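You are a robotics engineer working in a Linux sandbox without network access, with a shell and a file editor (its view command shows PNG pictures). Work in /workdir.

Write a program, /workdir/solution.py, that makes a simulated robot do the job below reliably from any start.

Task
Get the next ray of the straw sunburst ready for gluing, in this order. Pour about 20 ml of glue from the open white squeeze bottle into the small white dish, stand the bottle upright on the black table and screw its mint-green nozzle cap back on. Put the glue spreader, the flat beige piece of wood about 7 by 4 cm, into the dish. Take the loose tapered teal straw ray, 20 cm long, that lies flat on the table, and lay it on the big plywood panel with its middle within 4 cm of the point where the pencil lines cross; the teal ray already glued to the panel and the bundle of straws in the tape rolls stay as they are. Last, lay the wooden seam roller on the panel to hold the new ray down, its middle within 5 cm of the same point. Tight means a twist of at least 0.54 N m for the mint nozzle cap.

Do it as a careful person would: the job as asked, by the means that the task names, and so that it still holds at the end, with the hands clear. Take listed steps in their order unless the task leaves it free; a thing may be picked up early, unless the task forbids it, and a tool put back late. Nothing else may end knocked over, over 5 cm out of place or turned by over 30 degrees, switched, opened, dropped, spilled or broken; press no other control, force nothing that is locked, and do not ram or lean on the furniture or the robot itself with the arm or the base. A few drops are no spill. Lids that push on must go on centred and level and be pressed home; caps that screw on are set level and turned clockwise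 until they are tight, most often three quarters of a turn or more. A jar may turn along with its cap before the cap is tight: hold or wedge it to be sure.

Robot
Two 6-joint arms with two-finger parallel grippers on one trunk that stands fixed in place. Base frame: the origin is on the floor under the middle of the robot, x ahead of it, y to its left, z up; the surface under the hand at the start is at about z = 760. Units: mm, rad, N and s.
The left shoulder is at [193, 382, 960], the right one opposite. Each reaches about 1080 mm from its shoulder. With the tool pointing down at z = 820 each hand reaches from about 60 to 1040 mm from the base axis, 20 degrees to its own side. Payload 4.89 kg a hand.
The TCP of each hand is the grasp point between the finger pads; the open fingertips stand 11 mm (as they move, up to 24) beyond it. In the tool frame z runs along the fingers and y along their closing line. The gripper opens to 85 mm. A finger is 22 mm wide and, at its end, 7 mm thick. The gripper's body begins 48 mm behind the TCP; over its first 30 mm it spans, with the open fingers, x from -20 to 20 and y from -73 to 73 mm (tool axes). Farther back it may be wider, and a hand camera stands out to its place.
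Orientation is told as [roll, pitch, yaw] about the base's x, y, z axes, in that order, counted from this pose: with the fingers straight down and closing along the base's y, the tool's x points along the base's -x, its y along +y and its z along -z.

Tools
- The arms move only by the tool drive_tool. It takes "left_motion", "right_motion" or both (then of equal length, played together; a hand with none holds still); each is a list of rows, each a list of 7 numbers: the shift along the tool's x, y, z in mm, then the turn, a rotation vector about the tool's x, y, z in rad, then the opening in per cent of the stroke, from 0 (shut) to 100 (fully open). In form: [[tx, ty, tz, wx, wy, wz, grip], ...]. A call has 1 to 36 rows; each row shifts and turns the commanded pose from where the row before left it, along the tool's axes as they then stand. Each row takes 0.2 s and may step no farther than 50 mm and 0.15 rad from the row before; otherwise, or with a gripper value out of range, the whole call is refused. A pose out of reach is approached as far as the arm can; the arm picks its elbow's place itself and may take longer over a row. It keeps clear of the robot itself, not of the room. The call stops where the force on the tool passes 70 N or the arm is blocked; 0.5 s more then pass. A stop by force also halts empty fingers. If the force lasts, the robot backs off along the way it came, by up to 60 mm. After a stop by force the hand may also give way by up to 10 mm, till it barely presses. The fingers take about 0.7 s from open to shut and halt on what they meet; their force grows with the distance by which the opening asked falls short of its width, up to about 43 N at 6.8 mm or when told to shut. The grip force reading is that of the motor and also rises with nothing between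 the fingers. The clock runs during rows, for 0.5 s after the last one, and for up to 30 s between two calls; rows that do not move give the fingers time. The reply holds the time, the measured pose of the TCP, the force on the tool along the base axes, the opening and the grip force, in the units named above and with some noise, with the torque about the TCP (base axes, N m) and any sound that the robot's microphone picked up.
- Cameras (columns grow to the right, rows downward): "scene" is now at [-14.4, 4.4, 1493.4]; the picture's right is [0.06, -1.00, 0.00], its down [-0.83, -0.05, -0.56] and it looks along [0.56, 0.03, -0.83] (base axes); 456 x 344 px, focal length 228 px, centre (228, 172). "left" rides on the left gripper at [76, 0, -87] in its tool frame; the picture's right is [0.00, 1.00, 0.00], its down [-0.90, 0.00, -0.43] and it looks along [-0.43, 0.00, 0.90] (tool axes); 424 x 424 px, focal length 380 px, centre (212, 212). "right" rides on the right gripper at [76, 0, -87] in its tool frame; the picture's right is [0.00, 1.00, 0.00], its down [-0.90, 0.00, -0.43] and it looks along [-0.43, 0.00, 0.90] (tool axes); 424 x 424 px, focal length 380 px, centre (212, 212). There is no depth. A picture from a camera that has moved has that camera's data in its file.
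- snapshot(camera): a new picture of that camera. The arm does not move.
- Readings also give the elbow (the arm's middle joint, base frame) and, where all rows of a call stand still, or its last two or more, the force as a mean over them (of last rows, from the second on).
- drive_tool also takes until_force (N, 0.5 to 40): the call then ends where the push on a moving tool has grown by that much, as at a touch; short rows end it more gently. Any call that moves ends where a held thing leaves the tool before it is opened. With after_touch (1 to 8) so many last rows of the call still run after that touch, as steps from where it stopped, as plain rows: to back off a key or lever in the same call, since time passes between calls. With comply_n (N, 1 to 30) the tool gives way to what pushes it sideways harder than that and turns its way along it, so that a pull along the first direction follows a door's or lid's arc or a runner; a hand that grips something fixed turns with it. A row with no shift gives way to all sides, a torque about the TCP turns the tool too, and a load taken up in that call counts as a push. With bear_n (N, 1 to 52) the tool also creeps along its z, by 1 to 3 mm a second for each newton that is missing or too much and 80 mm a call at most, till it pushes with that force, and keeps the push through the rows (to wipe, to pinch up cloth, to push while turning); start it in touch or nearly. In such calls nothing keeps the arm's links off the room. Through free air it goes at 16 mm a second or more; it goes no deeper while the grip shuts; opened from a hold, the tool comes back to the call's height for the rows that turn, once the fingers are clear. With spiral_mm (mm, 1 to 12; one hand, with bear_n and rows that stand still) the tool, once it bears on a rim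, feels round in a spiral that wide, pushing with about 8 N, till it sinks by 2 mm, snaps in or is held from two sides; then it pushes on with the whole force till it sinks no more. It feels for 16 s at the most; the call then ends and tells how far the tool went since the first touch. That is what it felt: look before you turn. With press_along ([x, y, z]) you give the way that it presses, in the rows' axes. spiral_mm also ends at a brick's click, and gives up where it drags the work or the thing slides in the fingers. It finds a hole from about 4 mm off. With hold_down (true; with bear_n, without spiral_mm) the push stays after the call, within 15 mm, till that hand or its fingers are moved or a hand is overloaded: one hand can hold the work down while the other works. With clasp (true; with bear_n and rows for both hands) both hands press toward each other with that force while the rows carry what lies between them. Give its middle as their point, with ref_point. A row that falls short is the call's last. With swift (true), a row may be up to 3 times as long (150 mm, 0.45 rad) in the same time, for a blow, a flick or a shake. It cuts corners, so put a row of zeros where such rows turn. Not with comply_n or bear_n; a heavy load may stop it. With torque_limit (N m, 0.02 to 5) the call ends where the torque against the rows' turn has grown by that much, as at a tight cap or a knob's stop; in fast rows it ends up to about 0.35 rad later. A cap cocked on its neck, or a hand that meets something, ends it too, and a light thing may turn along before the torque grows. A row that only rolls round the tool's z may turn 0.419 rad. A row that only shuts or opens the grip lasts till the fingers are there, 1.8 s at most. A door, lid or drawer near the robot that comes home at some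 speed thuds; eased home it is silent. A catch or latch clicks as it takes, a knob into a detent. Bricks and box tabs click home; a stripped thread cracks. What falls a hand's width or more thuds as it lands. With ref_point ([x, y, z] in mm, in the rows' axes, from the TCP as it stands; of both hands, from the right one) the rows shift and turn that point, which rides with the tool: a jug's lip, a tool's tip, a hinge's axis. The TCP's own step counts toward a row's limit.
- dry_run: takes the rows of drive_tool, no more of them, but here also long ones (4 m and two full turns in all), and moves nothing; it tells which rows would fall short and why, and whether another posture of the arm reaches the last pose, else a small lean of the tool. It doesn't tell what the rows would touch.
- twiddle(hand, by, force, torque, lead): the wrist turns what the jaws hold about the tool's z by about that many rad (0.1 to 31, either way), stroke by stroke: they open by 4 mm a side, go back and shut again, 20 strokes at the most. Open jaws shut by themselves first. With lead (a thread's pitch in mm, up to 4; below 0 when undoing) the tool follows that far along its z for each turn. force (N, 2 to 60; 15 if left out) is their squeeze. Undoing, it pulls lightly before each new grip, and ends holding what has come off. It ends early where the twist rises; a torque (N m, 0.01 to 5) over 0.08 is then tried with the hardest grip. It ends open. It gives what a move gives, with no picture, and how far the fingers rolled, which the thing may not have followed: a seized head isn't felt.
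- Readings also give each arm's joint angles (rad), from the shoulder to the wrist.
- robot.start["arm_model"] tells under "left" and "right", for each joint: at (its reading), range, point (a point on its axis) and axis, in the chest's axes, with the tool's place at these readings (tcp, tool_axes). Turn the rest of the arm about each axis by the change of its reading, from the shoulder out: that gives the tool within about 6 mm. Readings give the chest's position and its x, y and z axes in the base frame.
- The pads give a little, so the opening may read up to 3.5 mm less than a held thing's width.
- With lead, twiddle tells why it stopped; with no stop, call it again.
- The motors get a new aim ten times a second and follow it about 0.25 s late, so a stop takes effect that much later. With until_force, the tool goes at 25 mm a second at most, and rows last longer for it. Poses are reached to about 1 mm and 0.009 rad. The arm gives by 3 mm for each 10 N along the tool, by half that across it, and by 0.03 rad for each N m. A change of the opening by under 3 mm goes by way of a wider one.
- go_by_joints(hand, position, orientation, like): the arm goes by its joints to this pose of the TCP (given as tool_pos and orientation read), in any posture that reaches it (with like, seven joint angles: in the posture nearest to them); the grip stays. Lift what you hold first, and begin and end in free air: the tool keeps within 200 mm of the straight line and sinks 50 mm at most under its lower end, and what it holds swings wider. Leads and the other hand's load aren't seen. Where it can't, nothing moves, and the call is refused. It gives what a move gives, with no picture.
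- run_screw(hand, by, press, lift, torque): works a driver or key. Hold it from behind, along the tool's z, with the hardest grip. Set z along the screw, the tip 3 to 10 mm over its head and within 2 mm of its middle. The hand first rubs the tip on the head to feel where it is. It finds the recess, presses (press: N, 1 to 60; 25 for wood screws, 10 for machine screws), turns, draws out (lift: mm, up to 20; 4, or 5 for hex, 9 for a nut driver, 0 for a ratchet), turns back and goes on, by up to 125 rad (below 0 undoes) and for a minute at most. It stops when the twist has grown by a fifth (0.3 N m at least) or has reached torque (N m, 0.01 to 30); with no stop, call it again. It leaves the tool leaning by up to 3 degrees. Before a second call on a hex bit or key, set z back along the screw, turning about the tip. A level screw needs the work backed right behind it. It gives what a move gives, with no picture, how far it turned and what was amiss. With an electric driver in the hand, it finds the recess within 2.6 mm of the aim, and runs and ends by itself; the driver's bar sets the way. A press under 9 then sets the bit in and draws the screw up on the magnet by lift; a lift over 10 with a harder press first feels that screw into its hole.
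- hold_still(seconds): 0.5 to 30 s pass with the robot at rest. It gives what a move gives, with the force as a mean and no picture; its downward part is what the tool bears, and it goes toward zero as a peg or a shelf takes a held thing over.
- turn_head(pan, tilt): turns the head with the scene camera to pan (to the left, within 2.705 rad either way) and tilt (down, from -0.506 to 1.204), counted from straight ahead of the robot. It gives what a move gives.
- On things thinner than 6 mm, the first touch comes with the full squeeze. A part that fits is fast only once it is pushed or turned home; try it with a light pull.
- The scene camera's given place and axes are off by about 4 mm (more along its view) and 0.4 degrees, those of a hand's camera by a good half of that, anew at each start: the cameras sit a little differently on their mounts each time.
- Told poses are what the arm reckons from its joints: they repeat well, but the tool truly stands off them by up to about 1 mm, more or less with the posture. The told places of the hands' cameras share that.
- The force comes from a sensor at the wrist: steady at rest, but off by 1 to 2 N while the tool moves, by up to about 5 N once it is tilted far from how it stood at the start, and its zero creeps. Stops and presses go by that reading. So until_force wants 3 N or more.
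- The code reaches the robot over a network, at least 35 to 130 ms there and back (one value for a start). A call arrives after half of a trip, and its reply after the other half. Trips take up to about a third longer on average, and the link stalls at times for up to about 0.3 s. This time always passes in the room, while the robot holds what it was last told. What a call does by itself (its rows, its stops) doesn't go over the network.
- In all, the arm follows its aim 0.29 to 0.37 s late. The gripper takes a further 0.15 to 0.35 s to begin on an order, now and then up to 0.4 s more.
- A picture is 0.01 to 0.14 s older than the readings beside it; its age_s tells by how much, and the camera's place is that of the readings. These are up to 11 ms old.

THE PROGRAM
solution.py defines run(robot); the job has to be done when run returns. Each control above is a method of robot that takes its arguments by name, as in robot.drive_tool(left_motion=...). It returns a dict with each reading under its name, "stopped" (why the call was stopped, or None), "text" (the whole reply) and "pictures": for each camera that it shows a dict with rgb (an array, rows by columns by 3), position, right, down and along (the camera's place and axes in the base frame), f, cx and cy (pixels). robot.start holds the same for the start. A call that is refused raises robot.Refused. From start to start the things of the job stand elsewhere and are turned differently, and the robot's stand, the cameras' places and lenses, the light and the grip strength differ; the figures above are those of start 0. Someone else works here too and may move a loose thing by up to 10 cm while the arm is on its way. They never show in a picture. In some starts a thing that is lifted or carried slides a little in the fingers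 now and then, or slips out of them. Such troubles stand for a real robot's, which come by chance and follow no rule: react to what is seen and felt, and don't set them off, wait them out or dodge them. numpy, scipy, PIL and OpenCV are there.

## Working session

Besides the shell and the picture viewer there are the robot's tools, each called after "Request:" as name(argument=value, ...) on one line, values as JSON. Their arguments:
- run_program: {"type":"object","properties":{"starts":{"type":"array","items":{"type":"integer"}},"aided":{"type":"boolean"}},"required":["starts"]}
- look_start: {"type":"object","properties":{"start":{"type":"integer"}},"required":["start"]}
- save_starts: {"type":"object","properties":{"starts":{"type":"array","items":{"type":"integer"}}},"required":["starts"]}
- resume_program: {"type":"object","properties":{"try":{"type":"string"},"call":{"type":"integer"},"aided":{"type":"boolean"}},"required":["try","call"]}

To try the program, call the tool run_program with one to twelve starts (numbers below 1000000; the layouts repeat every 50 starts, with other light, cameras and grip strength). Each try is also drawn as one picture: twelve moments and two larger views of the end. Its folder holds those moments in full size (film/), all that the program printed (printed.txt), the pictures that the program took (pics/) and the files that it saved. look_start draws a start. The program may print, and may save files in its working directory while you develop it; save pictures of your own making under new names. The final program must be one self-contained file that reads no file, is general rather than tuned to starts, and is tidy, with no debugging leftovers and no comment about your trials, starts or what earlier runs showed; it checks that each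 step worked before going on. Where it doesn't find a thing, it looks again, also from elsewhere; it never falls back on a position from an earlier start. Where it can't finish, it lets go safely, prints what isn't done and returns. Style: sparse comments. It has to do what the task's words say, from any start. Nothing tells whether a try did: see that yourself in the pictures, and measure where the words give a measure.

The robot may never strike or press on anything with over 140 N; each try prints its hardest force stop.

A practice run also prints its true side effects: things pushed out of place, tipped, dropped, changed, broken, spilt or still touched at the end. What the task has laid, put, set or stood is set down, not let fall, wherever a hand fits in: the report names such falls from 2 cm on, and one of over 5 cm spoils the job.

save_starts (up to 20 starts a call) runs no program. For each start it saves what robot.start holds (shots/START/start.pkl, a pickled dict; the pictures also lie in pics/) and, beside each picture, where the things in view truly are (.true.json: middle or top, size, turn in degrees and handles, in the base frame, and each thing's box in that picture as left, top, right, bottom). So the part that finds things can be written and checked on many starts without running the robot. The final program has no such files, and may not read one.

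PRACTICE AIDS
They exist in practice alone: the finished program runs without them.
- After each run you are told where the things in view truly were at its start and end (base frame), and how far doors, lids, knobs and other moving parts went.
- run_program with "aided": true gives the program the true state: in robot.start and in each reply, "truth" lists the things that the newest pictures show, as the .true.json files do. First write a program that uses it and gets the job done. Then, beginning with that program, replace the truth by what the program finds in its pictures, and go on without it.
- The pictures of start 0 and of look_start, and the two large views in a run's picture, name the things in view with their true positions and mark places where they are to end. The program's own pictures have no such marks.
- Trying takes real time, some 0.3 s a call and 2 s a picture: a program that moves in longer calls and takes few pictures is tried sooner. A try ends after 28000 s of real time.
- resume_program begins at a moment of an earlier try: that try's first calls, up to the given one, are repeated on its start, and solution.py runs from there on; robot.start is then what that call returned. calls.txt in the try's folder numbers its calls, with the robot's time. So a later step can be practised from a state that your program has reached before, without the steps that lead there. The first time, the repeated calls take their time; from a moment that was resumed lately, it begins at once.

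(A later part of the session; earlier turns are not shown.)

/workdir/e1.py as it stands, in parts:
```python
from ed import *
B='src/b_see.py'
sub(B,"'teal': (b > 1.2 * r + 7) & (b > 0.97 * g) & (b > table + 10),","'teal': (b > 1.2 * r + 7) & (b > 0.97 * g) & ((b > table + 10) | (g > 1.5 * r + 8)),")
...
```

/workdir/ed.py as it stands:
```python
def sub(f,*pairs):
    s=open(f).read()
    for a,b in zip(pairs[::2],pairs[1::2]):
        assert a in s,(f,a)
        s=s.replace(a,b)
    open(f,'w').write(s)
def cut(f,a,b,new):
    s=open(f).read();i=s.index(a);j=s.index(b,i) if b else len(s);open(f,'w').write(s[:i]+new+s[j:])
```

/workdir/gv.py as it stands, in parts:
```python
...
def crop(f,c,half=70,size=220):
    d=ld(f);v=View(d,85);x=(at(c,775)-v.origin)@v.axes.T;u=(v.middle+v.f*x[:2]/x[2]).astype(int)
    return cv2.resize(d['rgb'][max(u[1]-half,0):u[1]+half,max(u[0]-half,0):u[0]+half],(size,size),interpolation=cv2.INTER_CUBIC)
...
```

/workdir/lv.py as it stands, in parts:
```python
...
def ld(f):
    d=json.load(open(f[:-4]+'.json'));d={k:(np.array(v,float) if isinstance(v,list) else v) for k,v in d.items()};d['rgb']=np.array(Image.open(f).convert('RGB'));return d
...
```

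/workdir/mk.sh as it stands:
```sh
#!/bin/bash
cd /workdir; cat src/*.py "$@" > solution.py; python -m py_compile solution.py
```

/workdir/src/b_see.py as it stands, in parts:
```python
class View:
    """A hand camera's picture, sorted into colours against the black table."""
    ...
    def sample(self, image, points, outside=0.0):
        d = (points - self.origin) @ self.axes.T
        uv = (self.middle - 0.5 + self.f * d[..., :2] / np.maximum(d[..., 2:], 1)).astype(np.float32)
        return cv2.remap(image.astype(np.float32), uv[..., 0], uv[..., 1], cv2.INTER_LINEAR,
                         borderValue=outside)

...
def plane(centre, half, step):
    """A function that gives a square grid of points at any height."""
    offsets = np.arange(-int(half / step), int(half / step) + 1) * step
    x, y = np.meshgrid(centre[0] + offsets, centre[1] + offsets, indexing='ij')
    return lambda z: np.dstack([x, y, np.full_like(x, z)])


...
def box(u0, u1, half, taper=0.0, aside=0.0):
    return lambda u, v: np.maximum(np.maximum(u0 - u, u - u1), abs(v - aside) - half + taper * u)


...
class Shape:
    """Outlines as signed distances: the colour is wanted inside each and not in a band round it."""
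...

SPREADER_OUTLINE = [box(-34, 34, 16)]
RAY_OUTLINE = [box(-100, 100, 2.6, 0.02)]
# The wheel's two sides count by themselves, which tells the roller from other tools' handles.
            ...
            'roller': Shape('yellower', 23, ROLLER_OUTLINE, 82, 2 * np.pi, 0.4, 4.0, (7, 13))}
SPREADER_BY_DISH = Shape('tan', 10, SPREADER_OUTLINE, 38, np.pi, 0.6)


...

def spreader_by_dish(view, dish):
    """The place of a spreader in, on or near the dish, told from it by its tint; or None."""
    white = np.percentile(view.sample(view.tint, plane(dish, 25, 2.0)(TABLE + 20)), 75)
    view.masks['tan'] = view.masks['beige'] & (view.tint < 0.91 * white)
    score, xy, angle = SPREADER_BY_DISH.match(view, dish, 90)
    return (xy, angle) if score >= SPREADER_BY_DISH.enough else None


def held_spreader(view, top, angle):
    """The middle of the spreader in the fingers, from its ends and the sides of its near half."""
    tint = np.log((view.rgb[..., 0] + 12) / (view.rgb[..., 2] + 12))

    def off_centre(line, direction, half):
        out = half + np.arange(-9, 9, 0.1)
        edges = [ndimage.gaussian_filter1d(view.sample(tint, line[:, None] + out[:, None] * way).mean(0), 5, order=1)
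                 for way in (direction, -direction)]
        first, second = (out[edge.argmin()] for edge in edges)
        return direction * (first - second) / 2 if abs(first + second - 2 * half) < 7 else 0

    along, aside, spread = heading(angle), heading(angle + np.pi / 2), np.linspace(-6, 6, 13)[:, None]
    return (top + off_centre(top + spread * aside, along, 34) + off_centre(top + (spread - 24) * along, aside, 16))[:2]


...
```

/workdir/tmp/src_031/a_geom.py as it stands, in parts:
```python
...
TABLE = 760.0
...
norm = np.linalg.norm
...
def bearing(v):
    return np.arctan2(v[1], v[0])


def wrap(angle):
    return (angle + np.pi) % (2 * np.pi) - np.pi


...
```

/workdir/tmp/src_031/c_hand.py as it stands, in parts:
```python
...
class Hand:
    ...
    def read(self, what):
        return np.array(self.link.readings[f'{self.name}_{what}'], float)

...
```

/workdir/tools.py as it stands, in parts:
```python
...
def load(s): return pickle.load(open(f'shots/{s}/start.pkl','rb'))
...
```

Request:
run_program(starts=[120,109,126,135], aided=true)

```text
start 120: the program ran to its end; ended at 772 s after 387 calls; force stops 0; side effects: slip was pushed out of place; spreader doesn't lie flat; picture: runs/032_start120/film.png
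truly, at the start (base frame, mm): white glue bottle middle [519.0, 645.0, 833.0], turned 106.0 degrees; white glue dish middle [644.0, 617.0, 774.0], turned 92.0 degrees; black work table top [710.0, 250.0, 760.0], turned 90.0 degrees; veneer glue spreader middle [785.0, 599.0, 762.0], turned -3.0 degrees; cut teal ray middle [550.0, -80.0, 760.0], its own corners [[650.0, -84.0, 760.0], [450.0, -71.0, 760.0], [450.0, -80.0, 760.0], [650.0, -85.0, 760.0]], 100% lying open; pencilled plywood panel middle [649.0, 249.0, 765.0], turned 135.0 degrees; wooden seam roller middle [730.0, 59.0, 773.0], turned 135.0 degrees; veneer slip middle [534.0, 34.0, 760.0], turned 92.0 degrees; masking tape roll middle [606.0, 490.0, 814.0], turned -70.0 degrees; mint nozzle cap middle [460.0, 470.0, 786.0], turned 90.0 degrees; straw sliver middle [604.0, 489.0, 787.0], its own corners [[624.0, 456.0, 760.0], [582.0, 518.0, 817.0], [585.0, 520.0, 817.0], [627.0, 458.0, 760.0]], 100% lying open; masking tape roll middle [606.0, 489.0, 778.0], turned 160.0 degrees; seam roller wheel middle [688.0, 8.0, 775.0], turned to -1.4 degrees (shut 0.0, open 360.0); masking tape roll middle [800.0, -60.0, 886.0], turned 70.0 degrees; straw sliver middle [625.0, 496.0, 761.0], its own corners [[637.0, 474.0, 760.0], [619.0, 520.0, 760.0], [614.0, 518.0, 760.0], [631.0, 472.0, 760.0]], 100% lying open; white straightedge middle [622.0, 380.0, 773.0], turned 90.0 degrees
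truly, at the end (base frame, mm): white glue bottle middle [519.0, 645.0, 833.0], turned 106.0 degrees; white glue dish middle [643.0, 617.0, 774.0], turned 92.0 degrees; black work table top [710.0, 250.0, 760.0], turned 90.0 degrees; cut teal ray middle [662.0, 239.0, 769.0], its own corners [[732.0, 310.0, 769.0], [588.0, 172.0, 769.0], [594.0, 165.0, 769.0], [733.0, 309.0, 769.0]], 100% lying open; pencilled plywood panel middle [649.0, 249.0, 765.0], turned 135.0 degrees; wooden seam roller middle [661.0, 231.0, 783.0], turned -48.0 degrees; seam roller wheel middle [706.0, 280.0, 784.0], turned to -35.1 degrees (shut 0.0, open 360.0); white straightedge middle [622.0, 380.0, 773.0], turned 90.0 degrees; masking tape roll middle [606.0, 490.0, 814.0], turned -70.0 degrees; masking tape roll middle [606.0, 489.0, 778.0], turned 160.0 degrees; mint nozzle cap middle [460.0, 470.0, 786.0], turned 90.0 degrees; masking tape roll middle [800.0, -60.0, 886.0], turned 70.0 degrees; long teal straw middle [827.0, -50.0, 884.0], its own corners [[773.0, -42.0, 760.0], [894.0, -67.0, 1001.0], [894.0, -59.0, 1001.0], [773.0, -34.0, 761.0]], 82% lying open; masking tape roll middle [801.0, -58.0, 850.0], turned -30.0 degrees; long teal straw middle [834.0, -63.0, 892.0], its own corners [[764.0, -51.0, 760.0], [922.0, -87.0, 1011.0], [924.0, -79.0, 1011.0], [766.0, -43.0, 760.0]], 93% lying open; masking tape roll middle [799.0, -62.0, 814.0], turned -130.0 degrees
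truly, parts that move: seam roller wheel turns from 0 (shut) to 360 (open) degrees: -1.4 at the start, -35.6 to -1.4 on the way, -35.1 at the end; press platen slides from 0 (shut) to 58 (open) mm: 0 at the start, 0 to 0 on the way, 0 at the end; press hand wheel turns from 0 (shut) to 2088 (open) degrees: 0 at the start, 0 to 0 on the way, 0 at the end
done survey
done feel_edge
Trouble: TEST spreader let fall at (46, 20).
Trouble: the spreader could not be got off the dish's rim.
Trouble: the spreader was not found.
Trouble: the spreader was not found.
Trouble: the spreader was not found.
NOT done place_spreader
  done truth spreader [698.0, 617.0, 782.0] 36
  done truth dish [643.0, 617.0, 774.0] 0
Trouble: TEST ray let fall at 0.2.
Trouble: TEST ray let fall at 0.55.
done lay_ray
  done truth ray [662.0, 239.0, 769.0] None
Trouble: TEST roller let fall at 0.42.
done lay_roller
  done truth roller [661.0, 231.0, 783.0] 0

start 109: the program ran to its end; ended at 587 s after 300 calls; force stops 0; side effects: spreader tipped; spreader doesn't lie flat; picture: runs/032_start109/film.png
truly, at the start (base frame, mm): white glue bottle middle [487.0, 565.0, 833.0], turned -145.0 degrees; white glue dish middle [659.0, 570.0, 774.0], turned 93.0 degrees; black work table top [760.0, 200.0, 760.0], turned 90.0 degrees; veneer glue spreader middle [825.0, 534.0, 762.0], turned 96.0 degrees; cut teal ray middle [600.0, -130.0, 760.0], its own corners [[700.0, -134.0, 760.0], [500.0, -121.0, 760.0], [500.0, -130.0, 760.0], [700.0, -135.0, 760.0]], 100% lying open; pencilled plywood panel middle [699.0, 199.0, 765.0], turned 135.0 degrees; wooden seam roller middle [780.0, 9.0, 773.0], turned 135.0 degrees; mint nozzle cap middle [510.0, 420.0, 786.0], turned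 90.0 degrees; masking tape roll middle [656.0, 440.0, 814.0], turned -70.0 degrees; veneer slip middle [584.0, -16.0, 760.0], turned 92.0 degrees; masking tape roll middle [656.0, 439.0, 778.0], turned 160.0 degrees; red glue brush middle [570.0, 675.0, 764.0], turned 6.0 degrees; straw sliver middle [675.0, 446.0, 761.0], its own corners [[687.0, 424.0, 760.0], [669.0, 470.0, 760.0], [664.0, 468.0, 760.0], [681.0, 422.0, 760.0]], 100% lying open; white straightedge middle [672.0, 330.0, 773.0], turned 90.0 degrees; seam roller wheel middle [738.0, -42.0, 775.0], turned to -1.4 degrees (shut 0.0, open 360.0); small hammer middle [604.0, -255.0, 771.0], turned 28.0 degrees
truly, at the end (base frame, mm): white glue bottle middle [487.0, 565.0, 833.0], turned -145.0 degrees; white glue dish middle [658.0, 570.0, 774.0], turned 93.0 degrees; black work table top [760.0, 200.0, 760.0], turned 90.0 degrees; cut teal ray middle [700.0, 199.0, 769.0], its own corners [[750.0, 285.0, 769.0], [653.0, 110.0, 769.0], [645.0, 115.0, 769.0], [749.0, 286.0, 769.0]], 100% lying open; pencilled plywood panel middle [699.0, 199.0, 765.0], turned 135.0 degrees; wooden seam roller middle [707.0, 197.0, 783.0], turned -30.0 degrees; seam roller wheel middle [735.0, 258.0, 784.0], turned to -11.7 degrees (shut 0.0, open 360.0); white straightedge middle [672.0, 330.0, 773.0], turned 90.0 degrees; masking tape roll middle [656.0, 440.0, 814.0], turned -70.0 degrees; masking tape roll middle [656.0, 439.0, 778.0], turned 160.0 degrees; mint nozzle cap middle [510.0, 420.0, 786.0], turned 90.0 degrees; masking tape roll middle [850.0, -110.0, 886.0], turned 70.0 degrees; long teal straw middle [877.0, -100.0, 884.0], its own corners [[823.0, -92.0, 760.0], [944.0, -117.0, 1001.0], [944.0,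 -109.0, 1001.0], [823.0, -84.0, 761.0]], 82% lying open; masking tape roll middle [851.0, -108.0, 850.0], turned -30.0 degrees; long teal straw middle [884.0, -113.0, 892.0], its own corners [[814.0, -101.0, 760.0], [972.0, -137.0, 1011.0], [974.0, -129.0, 1011.0], [816.0, -93.0, 760.0]], 93% lying open; masking tape roll middle [849.0, -112.0, 814.0], turned -130.0 degrees
truly, parts that move: seam roller wheel turns from 0 (shut) to 360 (open) degrees: -1.4 at the start, -12 to -1.4 on the way, -11.7 at the end; press platen slides from 0 (shut) to 58 (open) mm: 0 at the start, 0 to 0 on the way, 0 at the end; press hand wheel turns from 0 (shut) to 2088 (open) degrees: 0 at the start, 0 to 0 on the way, 0 at the end
done survey
done feel_edge
Trouble: TEST spreader let fall at (55, 45).
Trouble: the spreader could not be got off the dish's rim.
Trouble: TEST spreader let fall at (52, 90).
Trouble: TEST spreader let fall at (40, 90).
Trouble: the spreader was not found.
NOT done place_spreader
  done truth spreader [709.0, 553.0, 775.0] 115
  done truth dish [658.0, 570.0, 774.0] 0
Trouble: TEST ray let fall at 0.45.
done lay_ray
  done truth ray [699.0, 199.0, 769.0] None
Trouble: the left hand did not get through: out of reach.
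done lay_roller
  done truth roller [707.0, 197.0, 783.0] 0

start 126: the program ran to its end; ended at 1038 s after 471 calls; force stops 0; side effects: ray on the floor; spreader doesn't lie flat; picture: runs/032_start126/film.png
truly, at the start (base frame, mm): white glue bottle middle [595.0, 523.0, 833.0], turned 100.0 degrees; white glue dish middle [770.0, 550.0, 774.0], turned 90.0 degrees; black work table top [810.0, 150.0, 760.0], turned 90.0 degrees; veneer glue spreader middle [882.0, 529.0, 762.0], turned 42.0 degrees; cut teal ray middle [650.0, -180.0, 760.0], its own corners [[750.0, -184.0, 760.0], [550.0, -171.0, 760.0], [550.0, -180.0, 760.0], [750.0, -185.0, 760.0]], 100% lying open; pencilled plywood panel middle [749.0, 149.0, 765.0], turned 135.0 degrees; wooden seam roller middle [830.0, -41.0, 773.0], turned 135.0 degrees; mint nozzle cap middle [560.0, 370.0, 786.0], turned 90.0 degrees; red glue brush middle [620.0, 625.0, 764.0], turned 6.0 degrees; veneer slip middle [634.0, -66.0, 760.0], turned 92.0 degrees; masking tape roll middle [706.0, 390.0, 814.0], turned -70.0 degrees; press hand wheel middle [641.0, 885.0, 1016.0], turned to 0.0 degrees (shut 0.0, open 2088.0); masking tape roll middle [706.0, 389.0, 778.0], turned 160.0 degrees
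truly, at the end (base frame, mm): white glue bottle middle [595.0, 523.0, 833.0], turned 100.0 degrees; black work table top [810.0, 150.0, 760.0], turned 90.0 degrees; pencilled plywood panel middle [749.0, 149.0, 765.0], turned 135.0 degrees; wooden seam roller middle [767.0, 135.0, 782.0], turned -44.0 degrees; seam roller wheel middle [808.0, 187.0, 784.0], turned to -1.9 degrees (shut 0.0, open 360.0); white straightedge middle [722.0, 280.0, 773.0], turned 90.0 degrees; masking tape roll middle [706.0, 390.0, 814.0], turned -70.0 degrees; masking tape roll middle [706.0, 389.0, 778.0], turned 160.0 degrees; mint nozzle cap middle [560.0, 370.0, 786.0], turned 90.0 degrees; masking tape roll middle [900.0, -160.0, 886.0], turned 70.0 degrees; long teal straw middle [927.0, -150.0, 884.0], its own corners [[873.0, -142.0, 760.0], [994.0, -167.0, 1001.0], [994.0, -159.0, 1001.0], [873.0, -134.0, 761.0]], 82% lying open; masking tape roll middle [901.0, -158.0, 850.0], turned -30.0 degrees; long teal straw middle [934.0, -163.0, 892.0], its own corners [[864.0, -151.0, 760.0], [1022.0, -187.0, 1011.0], [1024.0, -179.0, 1011.0], [866.0, -143.0, 760.0]], 93% lying open; masking tape roll middle [899.0, -162.0, 814.0], turned -130.0 degrees; long teal straw middle [925.0, -182.0, 889.0], its own corners [[864.0, -170.0, 761.0], [999.0, -209.0, 1008.0], [1002.0, -201.0, 1008.0], [867.0, -162.0, 760.0]], 91% lying open; long teal straw middle [941.0, -175.0, 896.0], its own corners [[863.0, -160.0, 760.0], [1047.0, -207.0, 1009.0], [1050.0, -199.0, 1009.0], [865.0, -152.0, 760.0]], 100% lying open
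truly, parts that move: press hand wheel turns from 0 (shut) to 2088 (open) degrees: 0 at the start, 0 to 4.5 on the way, 4.5 at the end; press platen slides from 0 (shut) to 58 (open) mm: 0 at the start, 0 to 0.1 on the way, 0.1 at the end; seam roller wheel turns from 0 (shut) to 360 (open) degrees: -1.4 at the start, -2 to -1.3 on the way, -1.9 at the end
done survey
done feel_edge
Trouble: TEST spreader let fall at (46, 20).
Trouble: the spreader could not be got off the dish's rim.
Trouble: the spreader could not be got off the dish's rim.
Trouble: the spreader could not be got off the dish's rim.
Trouble: the spreader could not be got off the dish's rim.
NOT done place_spreader
  done truth spreader [820.0, 530.0, 781.0] 35
  done truth dish [767.0, 551.0, 774.0] 0
Trouble: TEST ray let fall at 0.2.
Trouble: TEST ray let fall at 0.55.
Trouble: the ray was not found.
Trouble: the ray was not found.
Trouble: the ray was not found.
NOT done lay_ray
  done truth ray [432.0, 2325.0, 0.0] None
Trouble: the left hand did not get through: out of reach.
done lay_roller
  done truth roller [767.0, 135.0, 782.0] 1

start 135: the program ran to its end; ended at 1007 s after 459 calls; force stops 0; side effects: spreader doesn't lie flat; picture: runs/032_start135/film.png
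truly, at the start (base frame, mm): white glue bottle middle [600.0, 590.0, 833.0], turned 51.0 degrees; white glue dish middle [720.0, 600.0, 774.0], turned 90.0 degrees; black work table top [760.0, 200.0, 760.0], turned 90.0 degrees; veneer glue spreader middle [839.0, 485.0, 762.0], turned 107.0 degrees; cut teal ray middle [600.0, -130.0, 760.0], its own corners [[700.0, -134.0, 760.0], [500.0, -121.0, 760.0], [500.0, -130.0, 760.0], [700.0, -135.0, 760.0]], 100% lying open; pencilled plywood panel middle [699.0, 199.0, 765.0], turned 135.0 degrees; wooden seam roller middle [780.0, 9.0, 773.0], turned 135.0 degrees; veneer slip middle [584.0, -16.0, 760.0], turned 92.0 degrees; mint nozzle cap middle [510.0, 420.0, 786.0], turned 90.0 degrees; masking tape roll middle [656.0, 440.0, 814.0], turned -70.0 degrees; straw sliver middle [654.0, 439.0, 787.0], its own corners [[674.0, 406.0, 760.0], [632.0, 468.0, 817.0], [635.0, 470.0, 817.0], [677.0, 408.0, 760.0]], 100% lying open; red glue brush middle [570.0, 675.0, 764.0], turned 6.0 degrees; masking tape roll middle [656.0, 439.0, 778.0], turned 160.0 degrees; seam roller wheel middle [738.0, -42.0, 775.0], turned to -1.4 degrees (shut 0.0, open 360.0); straw sliver middle [675.0, 446.0, 761.0], its own corners [[687.0, 424.0, 760.0], [669.0, 470.0, 760.0], [664.0, 468.0, 760.0], [681.0, 422.0, 760.0]], 100% lying open; small hammer middle [604.0, -255.0, 771.0], turned 28.0 degrees
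truly, at the end (base frame, mm): white glue bottle middle [600.0, 590.0, 833.0], turned 51.0 degrees; white glue dish middle [720.0, 600.0, 774.0], turned 90.0 degrees; black work table top [760.0, 200.0, 760.0], turned 90.0 degrees; veneer glue spreader middle [764.0, 563.0, 781.0], turned 152.0 degrees; cut teal ray middle [560.0, 27.0, 766.0], its own corners [[482.0, -30.0, 760.0], [646.0, 65.0, 771.0], [646.0, 56.0, 769.0], [483.0, -31.0, 760.0]], 100% lying open; pencilled plywood panel middle [699.0, 199.0, 765.0], turned 135.0 degrees; wooden seam roller middle [715.0, 179.0, 782.0], turned -47.0 degrees; seam roller wheel middle [760.0, 229.0, 784.0], turned to -53.1 degrees (shut 0.0, open 360.0); white straightedge middle [672.0, 330.0, 773.0], turned 90.0 degrees; masking tape roll middle [656.0, 440.0, 814.0], turned -70.0 degrees; masking tape roll middle [656.0, 439.0, 778.0], turned 160.0 degrees; mint nozzle cap middle [510.0, 420.0, 786.0], turned 90.0 degrees; masking tape roll middle [850.0, -110.0, 886.0], turned 70.0 degrees; long teal straw middle [877.0, -100.0, 884.0], its own corners [[823.0, -92.0, 760.0], [944.0, -117.0, 1001.0], [944.0, -109.0, 1001.0], [823.0, -84.0, 761.0]], 82% lying open; masking tape roll middle [851.0, -108.0, 850.0], turned -30.0 degrees; long teal straw middle [884.0, -113.0, 892.0], its own corners [[814.0, -101.0, 760.0], [972.0, -137.0, 1011.0], [974.0, -129.0, 1011.0], [816.0, -93.0, 760.0]], 93% lying open
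truly, parts that move: seam roller wheel turns from 0 (shut) to 360 (open) degrees: -1.4 at the start, -53.1 to -0.7 on the way, -53.1 at the end; press platen slides from 0 (shut) to 58 (open) mm: 0 at the start, 0 to 0 on the way, 0 at the end; press hand wheel turns from 0 (shut) to 2088 (open) degrees: 0 at the start, 0 to 0 on the way, 0 at the end
done survey
done feel_edge
Trouble: TEST spreader let fall at (46, 20).
Trouble: the spreader was not found.
Trouble: the spreader was not found.
Trouble: the spreader was not found.
Trouble: the spreader was not found.
NOT done place_spreader
  done truth spreader [764.0, 563.0, 781.0] 35
  done truth dish [720.0, 600.0, 774.0] 0
Trouble: TEST ray let fall at 0.2.
Trouble: TEST ray let fall at 0.55.
Trouble: the ray was not found.
Trouble: the ray was not found.
Trouble: the ray was not found.
NOT done lay_ray
  done truth ray [560.0, 27.0, 766.0] None
Trouble: TEST roller let fall at 0.42.
done lay_roller
  done truth roller [715.0, 179.0, 782.0] 1
```

```bash
cd /workdir; for s in 120 109; do echo "=== $s"; sed -n '/TEST spreader/,/done place_spreader/p' runs/032_start$s/log.txt | grep -v "match spreader 0.[0-6]\|grip \[85\|match dish" | cut -c1-130 | head -62; done
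```

```text
=== 120
Trouble: TEST spreader let fall at (46, 20).
  [38 t94] left.grip [54.4] -> 54.5 [689.3 614.8 826.2] 54.5
  [42 t102] right.grip [16.0] -> 16.1 [ 350.1 -480.1 1140.2] 16.1
   match 0.64 [698.99 622.61] 177
   by dish (array([698.99, 622.61]), np.float64(56.0), np.float64(175.0))
   plan reach the spreader 0.0357 cost 0
  [50 t113] left.feel [] -> True [721.3 626.8 800.7] 0.0
   match 0.63 [695.99 622.61] 177
   by dish (array([695.99, 622.61]), np.float64(53.0), np.float64(175.0))
   plan reach the spreader 0.0377 cost 0
  [59 t128] left.feel [] -> True [718.8 626.4 802. ] 0.0
   match 0.63 [699.99 622.61] 177
   by dish (array([699.99, 622.61]), np.float64(57.0), np.float64(175.0))
   plan reach the spreader 0.0351 cost 0
  [68 t143] left.feel [] -> True [722.7 626.9 799.2] 0.0
   match 0.62 [701.99 622.61] 177
   by dish (array([701.99, 622.61]), np.float64(59.0), np.float64(175.0))
   plan reach the spreader 0.0339 cost 0
  [77 t159] left.feel [] -> True [724.4 626.5 797.9] 0.0
   match 0.62 [702.99 622.61] 177
   by dish (array([702.99, 622.61]), np.float64(60.0), np.float64(175.0))
   plan reach the spreader 0.0333 cost 0
  [86 t174] left.feel [] -> True [725.8 626.5 797. ] 0.0
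Trouble: the spreader could not be got off the dish's rim.
  [89 t179] left.grip [16.0] -> 16.1 [774.9 628.3 809.9] 16.1
  [93 t188] right.grip [32.1] -> 31.9 [ 350.  -480.2 1140.2] 31.9
   match 0.62 [703.32 622.28] 176
   by dish (array([703.32, 622.28]), np.float64(61.0), np.float64(175.0))
   plan reach the spreader 0.0164 cost 0
  [101 t200] left.feel [] -> True [726.  626.5 796.5] 0.0
   match 0.62 [698.32 622.28] -4
   by dish (array([698.32, 622.28]), np.float64(56.0), np.float64(-5.0))
   plan reach the spreader 0.0179 cost 0
  [110 t215] left.feel [] -> True [721.1 626.5 799.8] 0.0
   match 0.61 [713.32 621.28] 177
   by dish (array([713.32, 621.28]), np.float64(71.0), np.float64(177.0))
   plan reach the spreader 0 cost 0
  [119 t231] left.feel [] -> True [735.6 623.4 789.3] 0.0
   match 0.61 [710.32 621.28] 176
   by dish (array([710.32, 621.28]), np.float64(68.0), np.float64(176.0))
   plan reach the spreader 0 cost 0
  [128 t247] left.feel [] -> True [733.8 624.6 790.4] 0.0
   match 0.60 [702.32 622.28] 177
   by dish None
   match spreader 0.70 [753.32 772.28] -2
Trouble: the spreader was not found.
   match 0.60 [710.32 621.61] 176
   by dish (array([710.32, 621.61]), np.float64(68.0), np.float64(175.0))
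   plan reach the spreader 0.0147 cost 0
  [175 t330] left.feel [] -> True [733.5 625.5 789.9] 0.0
   match 0.60 [706.32 621.61] 176
   by dish None
   match spreader 0.70 [753.32 772.35] -2
Trouble: the spreader was not found.
   match 0.59 [709.66 621.28] 176
   by dish None
   match spreader 0.70 [754.32 842.35] -2
Trouble: the spreader was not found.
NOT done place_spreader
=== 109
Trouble: TEST spreader let fall at (55, 45).
  [39 t94] left.grip [54.4] -> 54.2 [712.  557.  826.7] 54.2
  [43 t102] right.grip [16.0] -> 16.1 [ 350.3 -479.2 1140.1] 16.1
   match 0.66 [720.12 554.22] 43
   by dish (array([720.12, 554.22]), np.float64(64.0), np.float64(59.0))
   plan reach the spreader -0.268 cost 0
  [51 t114] left.feel [] -> True [740.5 566.1 798.9] 0.0
   match 0.67 [719.12 556.22] 42
   by dish (array([719.12, 556.22]), np.float64(63.0), np.float64(55.0))
   plan reach the spreader -0.241 cost 0
  [60 t129] left.feel [] -> True [740.4 566.6 798.8] 0.0
   match 0.67 [720.12 555.22] 43
   by dish (array([720.12, 555.22]), np.float64(64.0), np.float64(58.0))
   plan reach the spreader -0.253 cost 0
  [69 t144] left.feel [] -> True [739.9 566.6 799.3] 0.0
   [70] truth spreader [714. 550. 762.] 49.0 0 off [75.  3. 26.]
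   match 0.66 [711.12 549.22] 52
   by dish (array([711.12, 549.22]), np.float64(57.0), np.float64(75.0))
   plan reach the spreader -0.393 cost 0
  [78 t160] left.feel [] -> True [725.5 558.2 787.5] 0.0
   [79] truth spreader [734. 542. 762.] 49.0 0 off [37. -3. 24.]
   match 0.95 [728.12 541.22] 49
   by dish (array([728.12, 541.22]), np.float64(76.0), np.float64(72.0))
   plan reach the spreader -0.405 cost 0
  [87 t176] left.feel [] -> True [744.2 551.3 787.4] 0.0
   [88] truth spreader [759. 531. 762.] 49.0 0 off [32.  1. 25.]
Trouble: the spreader could not be got off the dish's rim.
  [90 t181] left.grip [16.0] -> 16.1 [790.8 532.4 809.9] 16.1
  [94 t190] right.grip [32.1] -> 31.9 [ 350.3 -479.3 1140. ] 31.9
   match 0.96 [752.12 530.55] 49
   by dish (array([752.12, 530.55]), np.float64(102.0), np.float64(72.0))
   match spreader 0.97 [758.12 530.55] 49
   plan move the spreader (left (3.14 0 0) 2) cost 0
   match spreader 0.95 [761.12 532.55] 49
  [104 t205] left.feel [] -> True [760.5 532.9 781. ] 48.4
  [106 t207] left.grip [0] -> 31.6 [760.6 533.1 783.4] 31.6
   [107] truth spreader [758. 532. 804.] 49.0 1 off [ 2.  1. 21.]
   plan carry it (0.371 0 0) cost 0
   [108] truth spreader [705. 551. 805.] 70.0 1 off [ 2.  2. 22.]
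   [109] truth spreader [727. 544. 762.] 72.0 180 off [-20.   9.  65.]
  [109 t213] left.grip [38.6] -> 38.4 [706.9 552.8 826.7] 38.4
   wait 1 tq 0.0 t 215
Trouble: TEST spreader let fall at (52, 90).
  [111 t216] left.grip [54.4] -> 54.2 [706.9 552.8 826.7] 54.2
  [115 t226] right.grip [47.9] -> 48.0 [ 350.2 -479.4 1140. ] 48.0
   match 0.95 [722.12 543.55] 71
   by dish (array([722.12, 543.55]), np.float64(69.0), np.float64(93.0))
   plan reach the spreader -0.399 cost 1
  [123 t239] left.feel [] -> True [726.6 538.3 787.3] 0.0
   [124] truth spreader [745. 537. 762.] 70.0 180 off [ 27. -18.  23.]
   match 0.95 [739.12 536.55] 71
   by dish (array([739.12, 536.55]), np.float64(88.0), np.float64(93.0))
   plan reach the spreader -0.397 cost 0
  [132 t255] left.feel [] -> True [744.1 531.4 787.1] 0.0
   [133] truth spreader [770. 528. 762.] 70.0 180 off [ 19. -16.  25.]
   match 0.60 [644.12 474.55] 181
   by dish None
   match spreader 0.97 [768.23 527.2 ] 69
   plan move the spreader (left (0 0 0) 0) cost 0
   match spreader 0.96 [770.23 526.2 ] 70
  [143 t272] left.feel [] -> True [770.6 526.2 781. ] 48.4
  [145 t274] left.grip [0] -> 31.6 [770.7 526.3 784.1] 31.6
```

```bash
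cd /workdir; for s in 126 135; do echo "=== $s"; sed -n '/TEST ray/,$p' runs/032_start$s/log.txt | grep -v "match ray 0.[0-2]\|grip \[85\|match dish\|match roller 0.9" | cut -c1-150 | head -48; done; echo; sed -n '/TEST ray/,$p' runs/032_start109/log.txt | grep -B6 -A6 "Trouble: the left" | cut -c1-220; python3 -c "
from PIL import Image
import glob
fs=[sorted(glob.glob('runs/032_start%d/pics/*_left.png'%s))[k] for s,k in((120,10),(109,10),(135,10),(126,10))]
print(fs)
im=Image.new('RGB',(424*2,848))
for i,f in enumerate(fs): im.paste(Image.open(f).crop((106,60,318,272)).resize((424,424),Image.LANCZOS),(424*(i%2),424*(i//2)))
im.save('tmp.png')"
```

```text
=== 126
Trouble: TEST ray let fall at 0.2.
  [280 t545] left.grip [32.0] -> 32.1 [ 380.1  599.9 1138.7] 32.1
  [281 t547] right.grip [24.8] -> 24.4 [ 514.9 -120.8  836.3] 24.4
   match ray 0.79 [ 596.15 -102.95] 10
   match ray 0.74 [ 595.15 -102.95] 11
  [292 t572] right.feel [] -> True [ 571.1 -106.8  784.8] 0.0
   [293] truth ray [ 559. -104.  760.] None None off [-26.   0.  25.]
   match ray 0.83 [ 559.1  -103.95] 1
  [300 t585] right.grip [0] -> 1.3 [469.2 -89.3 760.3] 1.3
   [301] truth ray [557. -97. 765.] None None off [-88.  -5.  16.]
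   [302] truth ray [ 558. -105.  823.] None None off [-89.   2.  14.]
   [303] truth ray [677.  33. 821.] None None off [-80. -36.  14.]
   [304] truth ray [ 835. -164. 1026.] None None off [-238.  161. -191.]
  [304 t595] right.grip [8.3] -> 8.4 [596.5  -3.1 835.3] 8.4
   [305] truth ray [1417. -594.  937.] None None off
   wait 1 tq 0.0 t 597
Trouble: TEST ray let fall at 0.55.
   [306] truth ray [1489.   29. 1384.] None None off
  [306 t598] left.grip [48.1] -> 48.0 [ 380.1  599.9 1138.7] 48.0
   [307] truth ray [ 644. 1131. 1610.] None None off
  [307 t599] right.grip [24.4] -> 24.4 [596.6  -3.1 835.3] 24.4
   [308] truth ray [ 197. 1632.  790.] None None off
   [309] truth ray [ 435. 2023.   36.] None None off
   [310] truth ray [ 432. 2325.    0.] None None off
   match roller 0.89 [836.33 -43.45] 226
   match 0.12 [625.36  82.82] 351
   match 0.08 [662.36  85.82] 349
   match 0.10 [647.36  87.82] 349
   match 0.13 [625.36  84.82] 351
   match 0.13 [626.36  87.82] 354
   match 0.00 [735.36 -23.18] 108
   match -0.17 [735.36  90.82] 270
   match -0.07 [627.36 -22.18] 37
   match -0.77 [734.36 -23.18] 106
   match -0.90 [726.36  90.82] 264
   match -1.00 [621.36 -23.18] -3
   match -1.00 [621.36 -23.18] -3
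   match -1.00 [621.36 -23.18] -3
   match -1.00 [621.36 -23.18] -3
   match -1.00 [621.36 -23.18] -3
Trouble: the ray was not found.
   match roller 0.89 [836.33 -43.45] 226
   match 0.12 [626.36  83.82] 351
   match 0.08 [665.36  86.82] 349
   match 0.10 [646.36  86.82] 349
   match 0.13 [626.36  85.82] 351
   match 0.13 [624.36  86.82] 354
   match 0.00 [735.36 -23.18] 107
=== 135
Trouble: TEST ray let fall at 0.2.
   [251] truth ray [ 452. -326.  760.] None None off [ 10. 248.  76.]
  [252 t496] right.grip [24.4] -> 24.4 [462.2 -77.9 836.1] 24.4
   match 0.00 [518.72 -80.38] 266
   match 0.00 [581.72 -26.38] 259
   match 0.18 [518.72 -91.38] 355
   match 0.00 [536.72 -97.38] 129
   match ray 0.57 [ 487. -373.] 308
   match ray 0.49 [ 486. -369.] -51
   match 0.73 [ 486. -370.] -52
  [271 t540] right.feel [] -> True [ 470.1 -350.9  785.2] 0.0
   [272] truth ray [ 450. -172.  760.] None None off [33.  2. 25.]
   match ray 0.37 [ 503.3 -173. ] -7
   match 0.49 [ 502.3 -174. ] -7
  [277 t552] right.feel [] -> True [ 477.5 -170.6  785.4] 0.0
   [278] truth ray [ 456. -176.  760.] None None off [27.  6. 25.]
   match ray 0.39 [ 503.3 -169. ] 1
   match 0.49 [ 504.3 -170. ] 1
  [285 t565] right.grip [0] -> 1.2 [ 415.  -155.1  759.7] 1.2
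   [286] truth ray [ 453. -181.  765.] None None off [-39.  12.  17.]
   [287] truth ray [ 454. -171.  813.] None None off [-40.   2.  24.]
   [288] truth ray [579.  10. 811.] None None off [-37. -16.  24.]
   [289] truth ray [560.  27. 766.] None None off [-17. -33.  69.]
  [289 t575] right.grip [7.8] -> 8.0 [542.6  -5.8 834.8] 8.0
   wait 1 tq 0.0 t 576
Trouble: TEST ray let fall at 0.55.
  [292 t578] right.grip [24.0] -> 24.0 [542.6  -5.8 834.8] 24.0
   match 0.45 [573.34  44.76] 39
   match ray 0.31 [490.34 -22.24] 219
   match 0.45 [570.34  43.76] 37
   match 0.46 [573.34  45.76] 40
   match 0.49 [570.34  41.76] 39
   match 0.37 [681.34  60.76] 1
   match ray 0.40 [987. -89.] 180
   match -0.33 [681.34  35.76] 142
   match -0.51 [681.34  55.76] 182
   match -0.03 [618.34 -25.24] 33
   match -0.92 [681.34 -27.24] 111
   match -1.00 [567.34 -27.24] -3
   match -1.00 [567.34 -27.24] -3
   match -1.00 [567.34 -27.24] -3
   match -1.00 [567.34 -27.24] -3
   match -1.00 [567.34 -27.24] -3
   match -1.00 [567.34 -27.24] -3
Trouble: the ray was not found.
   match 0.47 [570.34  41.76] 39
   match 0.45 [570.34  43.76] 38
   match 0.46 [570.34  42.76] 40

   match roller 0.90 [784.53   3.5 ] 225
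  [271 t522] left.feel [] -> True [790.8   9.  781.6] 41.9
  [273 t525] left.grip [0] -> 25.7 [790.5   8.9 784.9] 25.7
   [274] truth roller [780.   9. 816.] 135.0 1 off [10.  1. 11.]
   [275] SHORT n: row 9 (row 9: joint 6 at its end (1 is at the shoulder); short by 7.0 mm and 0.087 rad) right_tool_pos: [349.8, -479.3, 1137.0] right_orientation: [0.007, -0.002, 0.002] right_wrist_force: [-0.4, 0.3, 0
   [275] truth roller [751.  81. 815.] 78.0 1 off [ 7. -9. 12.]
Trouble: the left hand did not get through: out of reach.
  [276 t530] right.grip [85.0] -> 85.2 [ 349.9 -479.4 1136.9] 85.2
   [277] truth roller [772.  27. 814.] 120.0 2 off [10. -2. 12.]
   [278] truth roller [772.  29. 773.] 123.0 1 off [10. -4. 52.]
  [278 t533] left.grip [32.7] -> 33.2 [782.3  24.7 825.4] 33.2
   wait 1 tq 0.0 t 535
  [280 t538] left.feel [] -> True [782.5  24.7 782.9] 33.2
['runs/032_start120/pics/059_left.png', 'runs/032_start109/pics/059_left.png', 'runs/032_start135/pics/059_left.png', 'runs/032_start126/pics/068_left.png']
```

View /workdir/tmp.png

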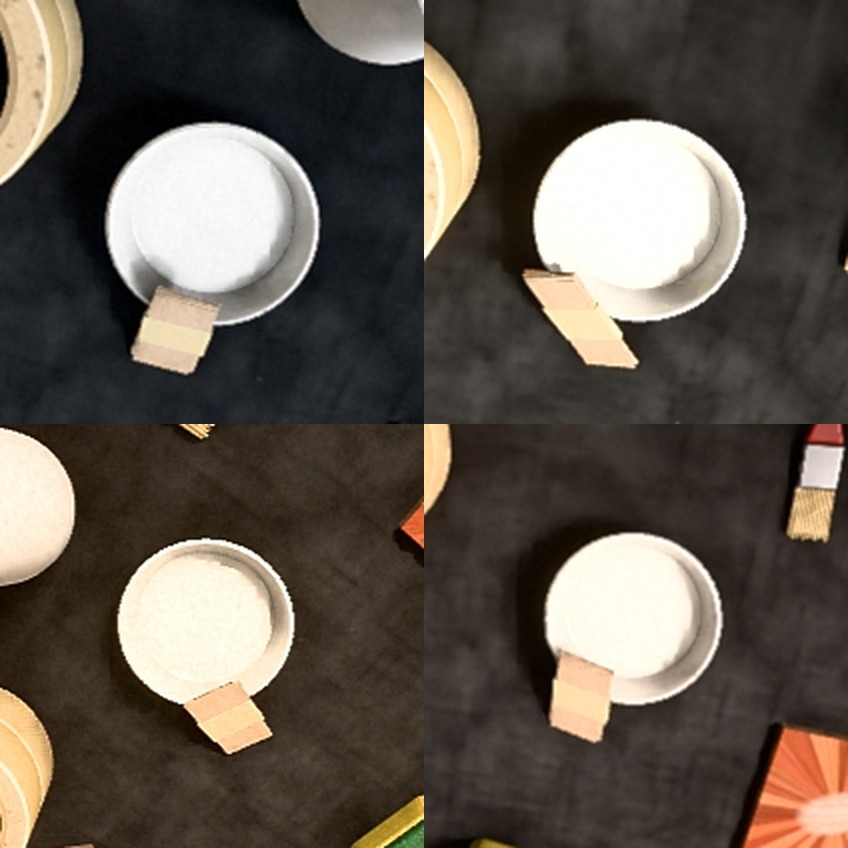

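```bash
cd /workdir; cat > /tmp/p.py <<'EOF'
import sys; sys.path.insert(0,'/workdir')
from ed import *
f='src/b_see.py'
cut(f,'def spreader_by_dish(','def held_spreader','''def spreader_by_dish(view, dish, near):
    """The place of a spreader in or against the dish, told from it by its tint; None if none shows."""
    white = np.percentile(view.sample(view.tint, plane(dish, 25, 2.0)(TABLE + 20)), 75)
    grid = plane(dish, 170, 2.0)(TABLE + 8)
    tan = view.sample(view.masks['beige'] & view.seen & (view.tint < 0.91 * white), grid) > 0.5
    labels, count = ndimage.label(ndimage.binary_opening(tan, np.ones((3, 3))))
    patches = [grid[labels == label + 1][:, :2] for label in range(count)]
    patches = [points for points in patches if 80 < len(points) < 900 and norm(points.mean(0) - near) < 75]
    if not patches:
        return None
    points = max(patches, key=len)
    return points.mean(0), bearing(np.linalg.eigh(np.cov(points.T))[1][:, 1])


''')
sub(f,"SPREADER_BY_DISH = Shape('tan', 10, SPREADER_OUTLINE, 38, np.pi, 0.6)\n","","SPREADER_OUTLINE = [box(-34, 34, 16)]\n","","SPREADER_OUTLINE","[box(-34, 34, 16)]")
EOF
python3 /tmp/p.py; ./mk.sh
cat > tn4.py <<'EOF'
from lv import *
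import glob,json,re
for run in sorted(glob.glob('runs/027*')+glob.glob('runs/029*')+glob.glob('runs/030*')+glob.glob('runs/031*')+glob.glob('runs/032*')):
    log=open(run+'/log.txt').read();ms=re.findall(r'match dish (\d\.\d+) \[\s*([\d.]+)\s+([\d.]+)\s*\]',log)
    if not ms: continue
    dish=np.array([float(ms[-1][1]),float(ms[-1][2])]);out=[]
    for f in sorted(glob.glob(run+'/pics/*_left.png'))[5:]:
        d=ld(f)
        if not 1030<d['position'][2]<1135: continue
        p=d['position']+d['along']*(760-d['position'][2])/d['along'][2]
        if norm(p[:2]-dish)>110: continue
        r=spreader_by_dish(View(d,85),dish,dish)
        out+=[f[-12:-9]+(':-' if r is None else ':%.0f/%.0f'%(norm(r[0]-dish),np.degrees(wrap(2*(r[1]-bearing(r[0]-dish)))/2)))]
    print(run[5:],*out[:14],flush=True)
EOF
timeout 500 python3 tn4.py; grep -n "STOP\|SHORT" runs/032_start126/log.txt | cut -c1-160 | head; python3 - <<'EOF'
import glob,json
for f in sorted(glob.glob('/workdir/runs/032_start126/pics/*_left.json')):
    d=json.load(open(f))
    if d['position'][1]>780: print(f[-13:],[round(x) for x in d['position']],end='; ')
EOF
```

```text
027_start105 228:1/-7
027_start162
027_start72 237:2/-18
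027_start81 230:2/-27
029_start212
029_start52 037:- 232:1/-49
029_start60 233:1/36
029_start74 242:1/5
029_start84 264:43/-80
029_start88 226:2/-49
029_start91 236:4/-8
029_start96 225:-
030_start108 037:- 229:2/-15
030_start110 221:-
030_start114 221:3/4
030_start127 239:1/-51
030_start133 234:3/2
030_start140 243:3/-13
030_start147 234:20/-66
030_start262 059:49/-77 243:2/-15
031_start103
031_start116 288:-
031_start129 361:-
031_start142 265:3/-10
032_start109 032:38/-76 059:65/65 071:65/65 082:66/68 093:64/77 103:37/-78 121:37/-78 145:72/-86 155:38/-75 165:38/-77 188:50/83 198:40/-77
032_start120 032:- 059:65/-9 070:65/-12 081:64/-8 092:64/-7 103:64/-7 120:63/-12 130:63/-14 141:63/-14 151:62/-12 161:62/-13 203:62/-15 213:61/-18 254:61/-13
032_start126 032:- 044:- 070:62/30 081:63/28 092:62/27 103:63/22 113:63/21 131:62/17 141:62/18 151:62/11 161:62/10 171:62/8 188:62/3 198:62/1
032_start135 031:46/82 061:61/-14 072:61/-16 119:61/-18 130:51/-54 173:60/-16 215:61/-15 224:60/-19
276:   [447] SHORT n: row 9 (row 9: joint 6 at its end (1 is at the shoulder); short by 4.0 mm and 0.052 rad) right_tool_pos: [350.3, -479.1, 1140.4] right_orie
010_left.json [404, 900, 1257]; 392_left.json [469, 811, 1176]; 394_left.json [711, 800, 1153]; 436_left.json [471, 815, 1178]; 438_left.json [711, 801, 1154]; 481_left.json [469, 811, 1178]; 483_left.json [711, 800, 1153]; 
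```

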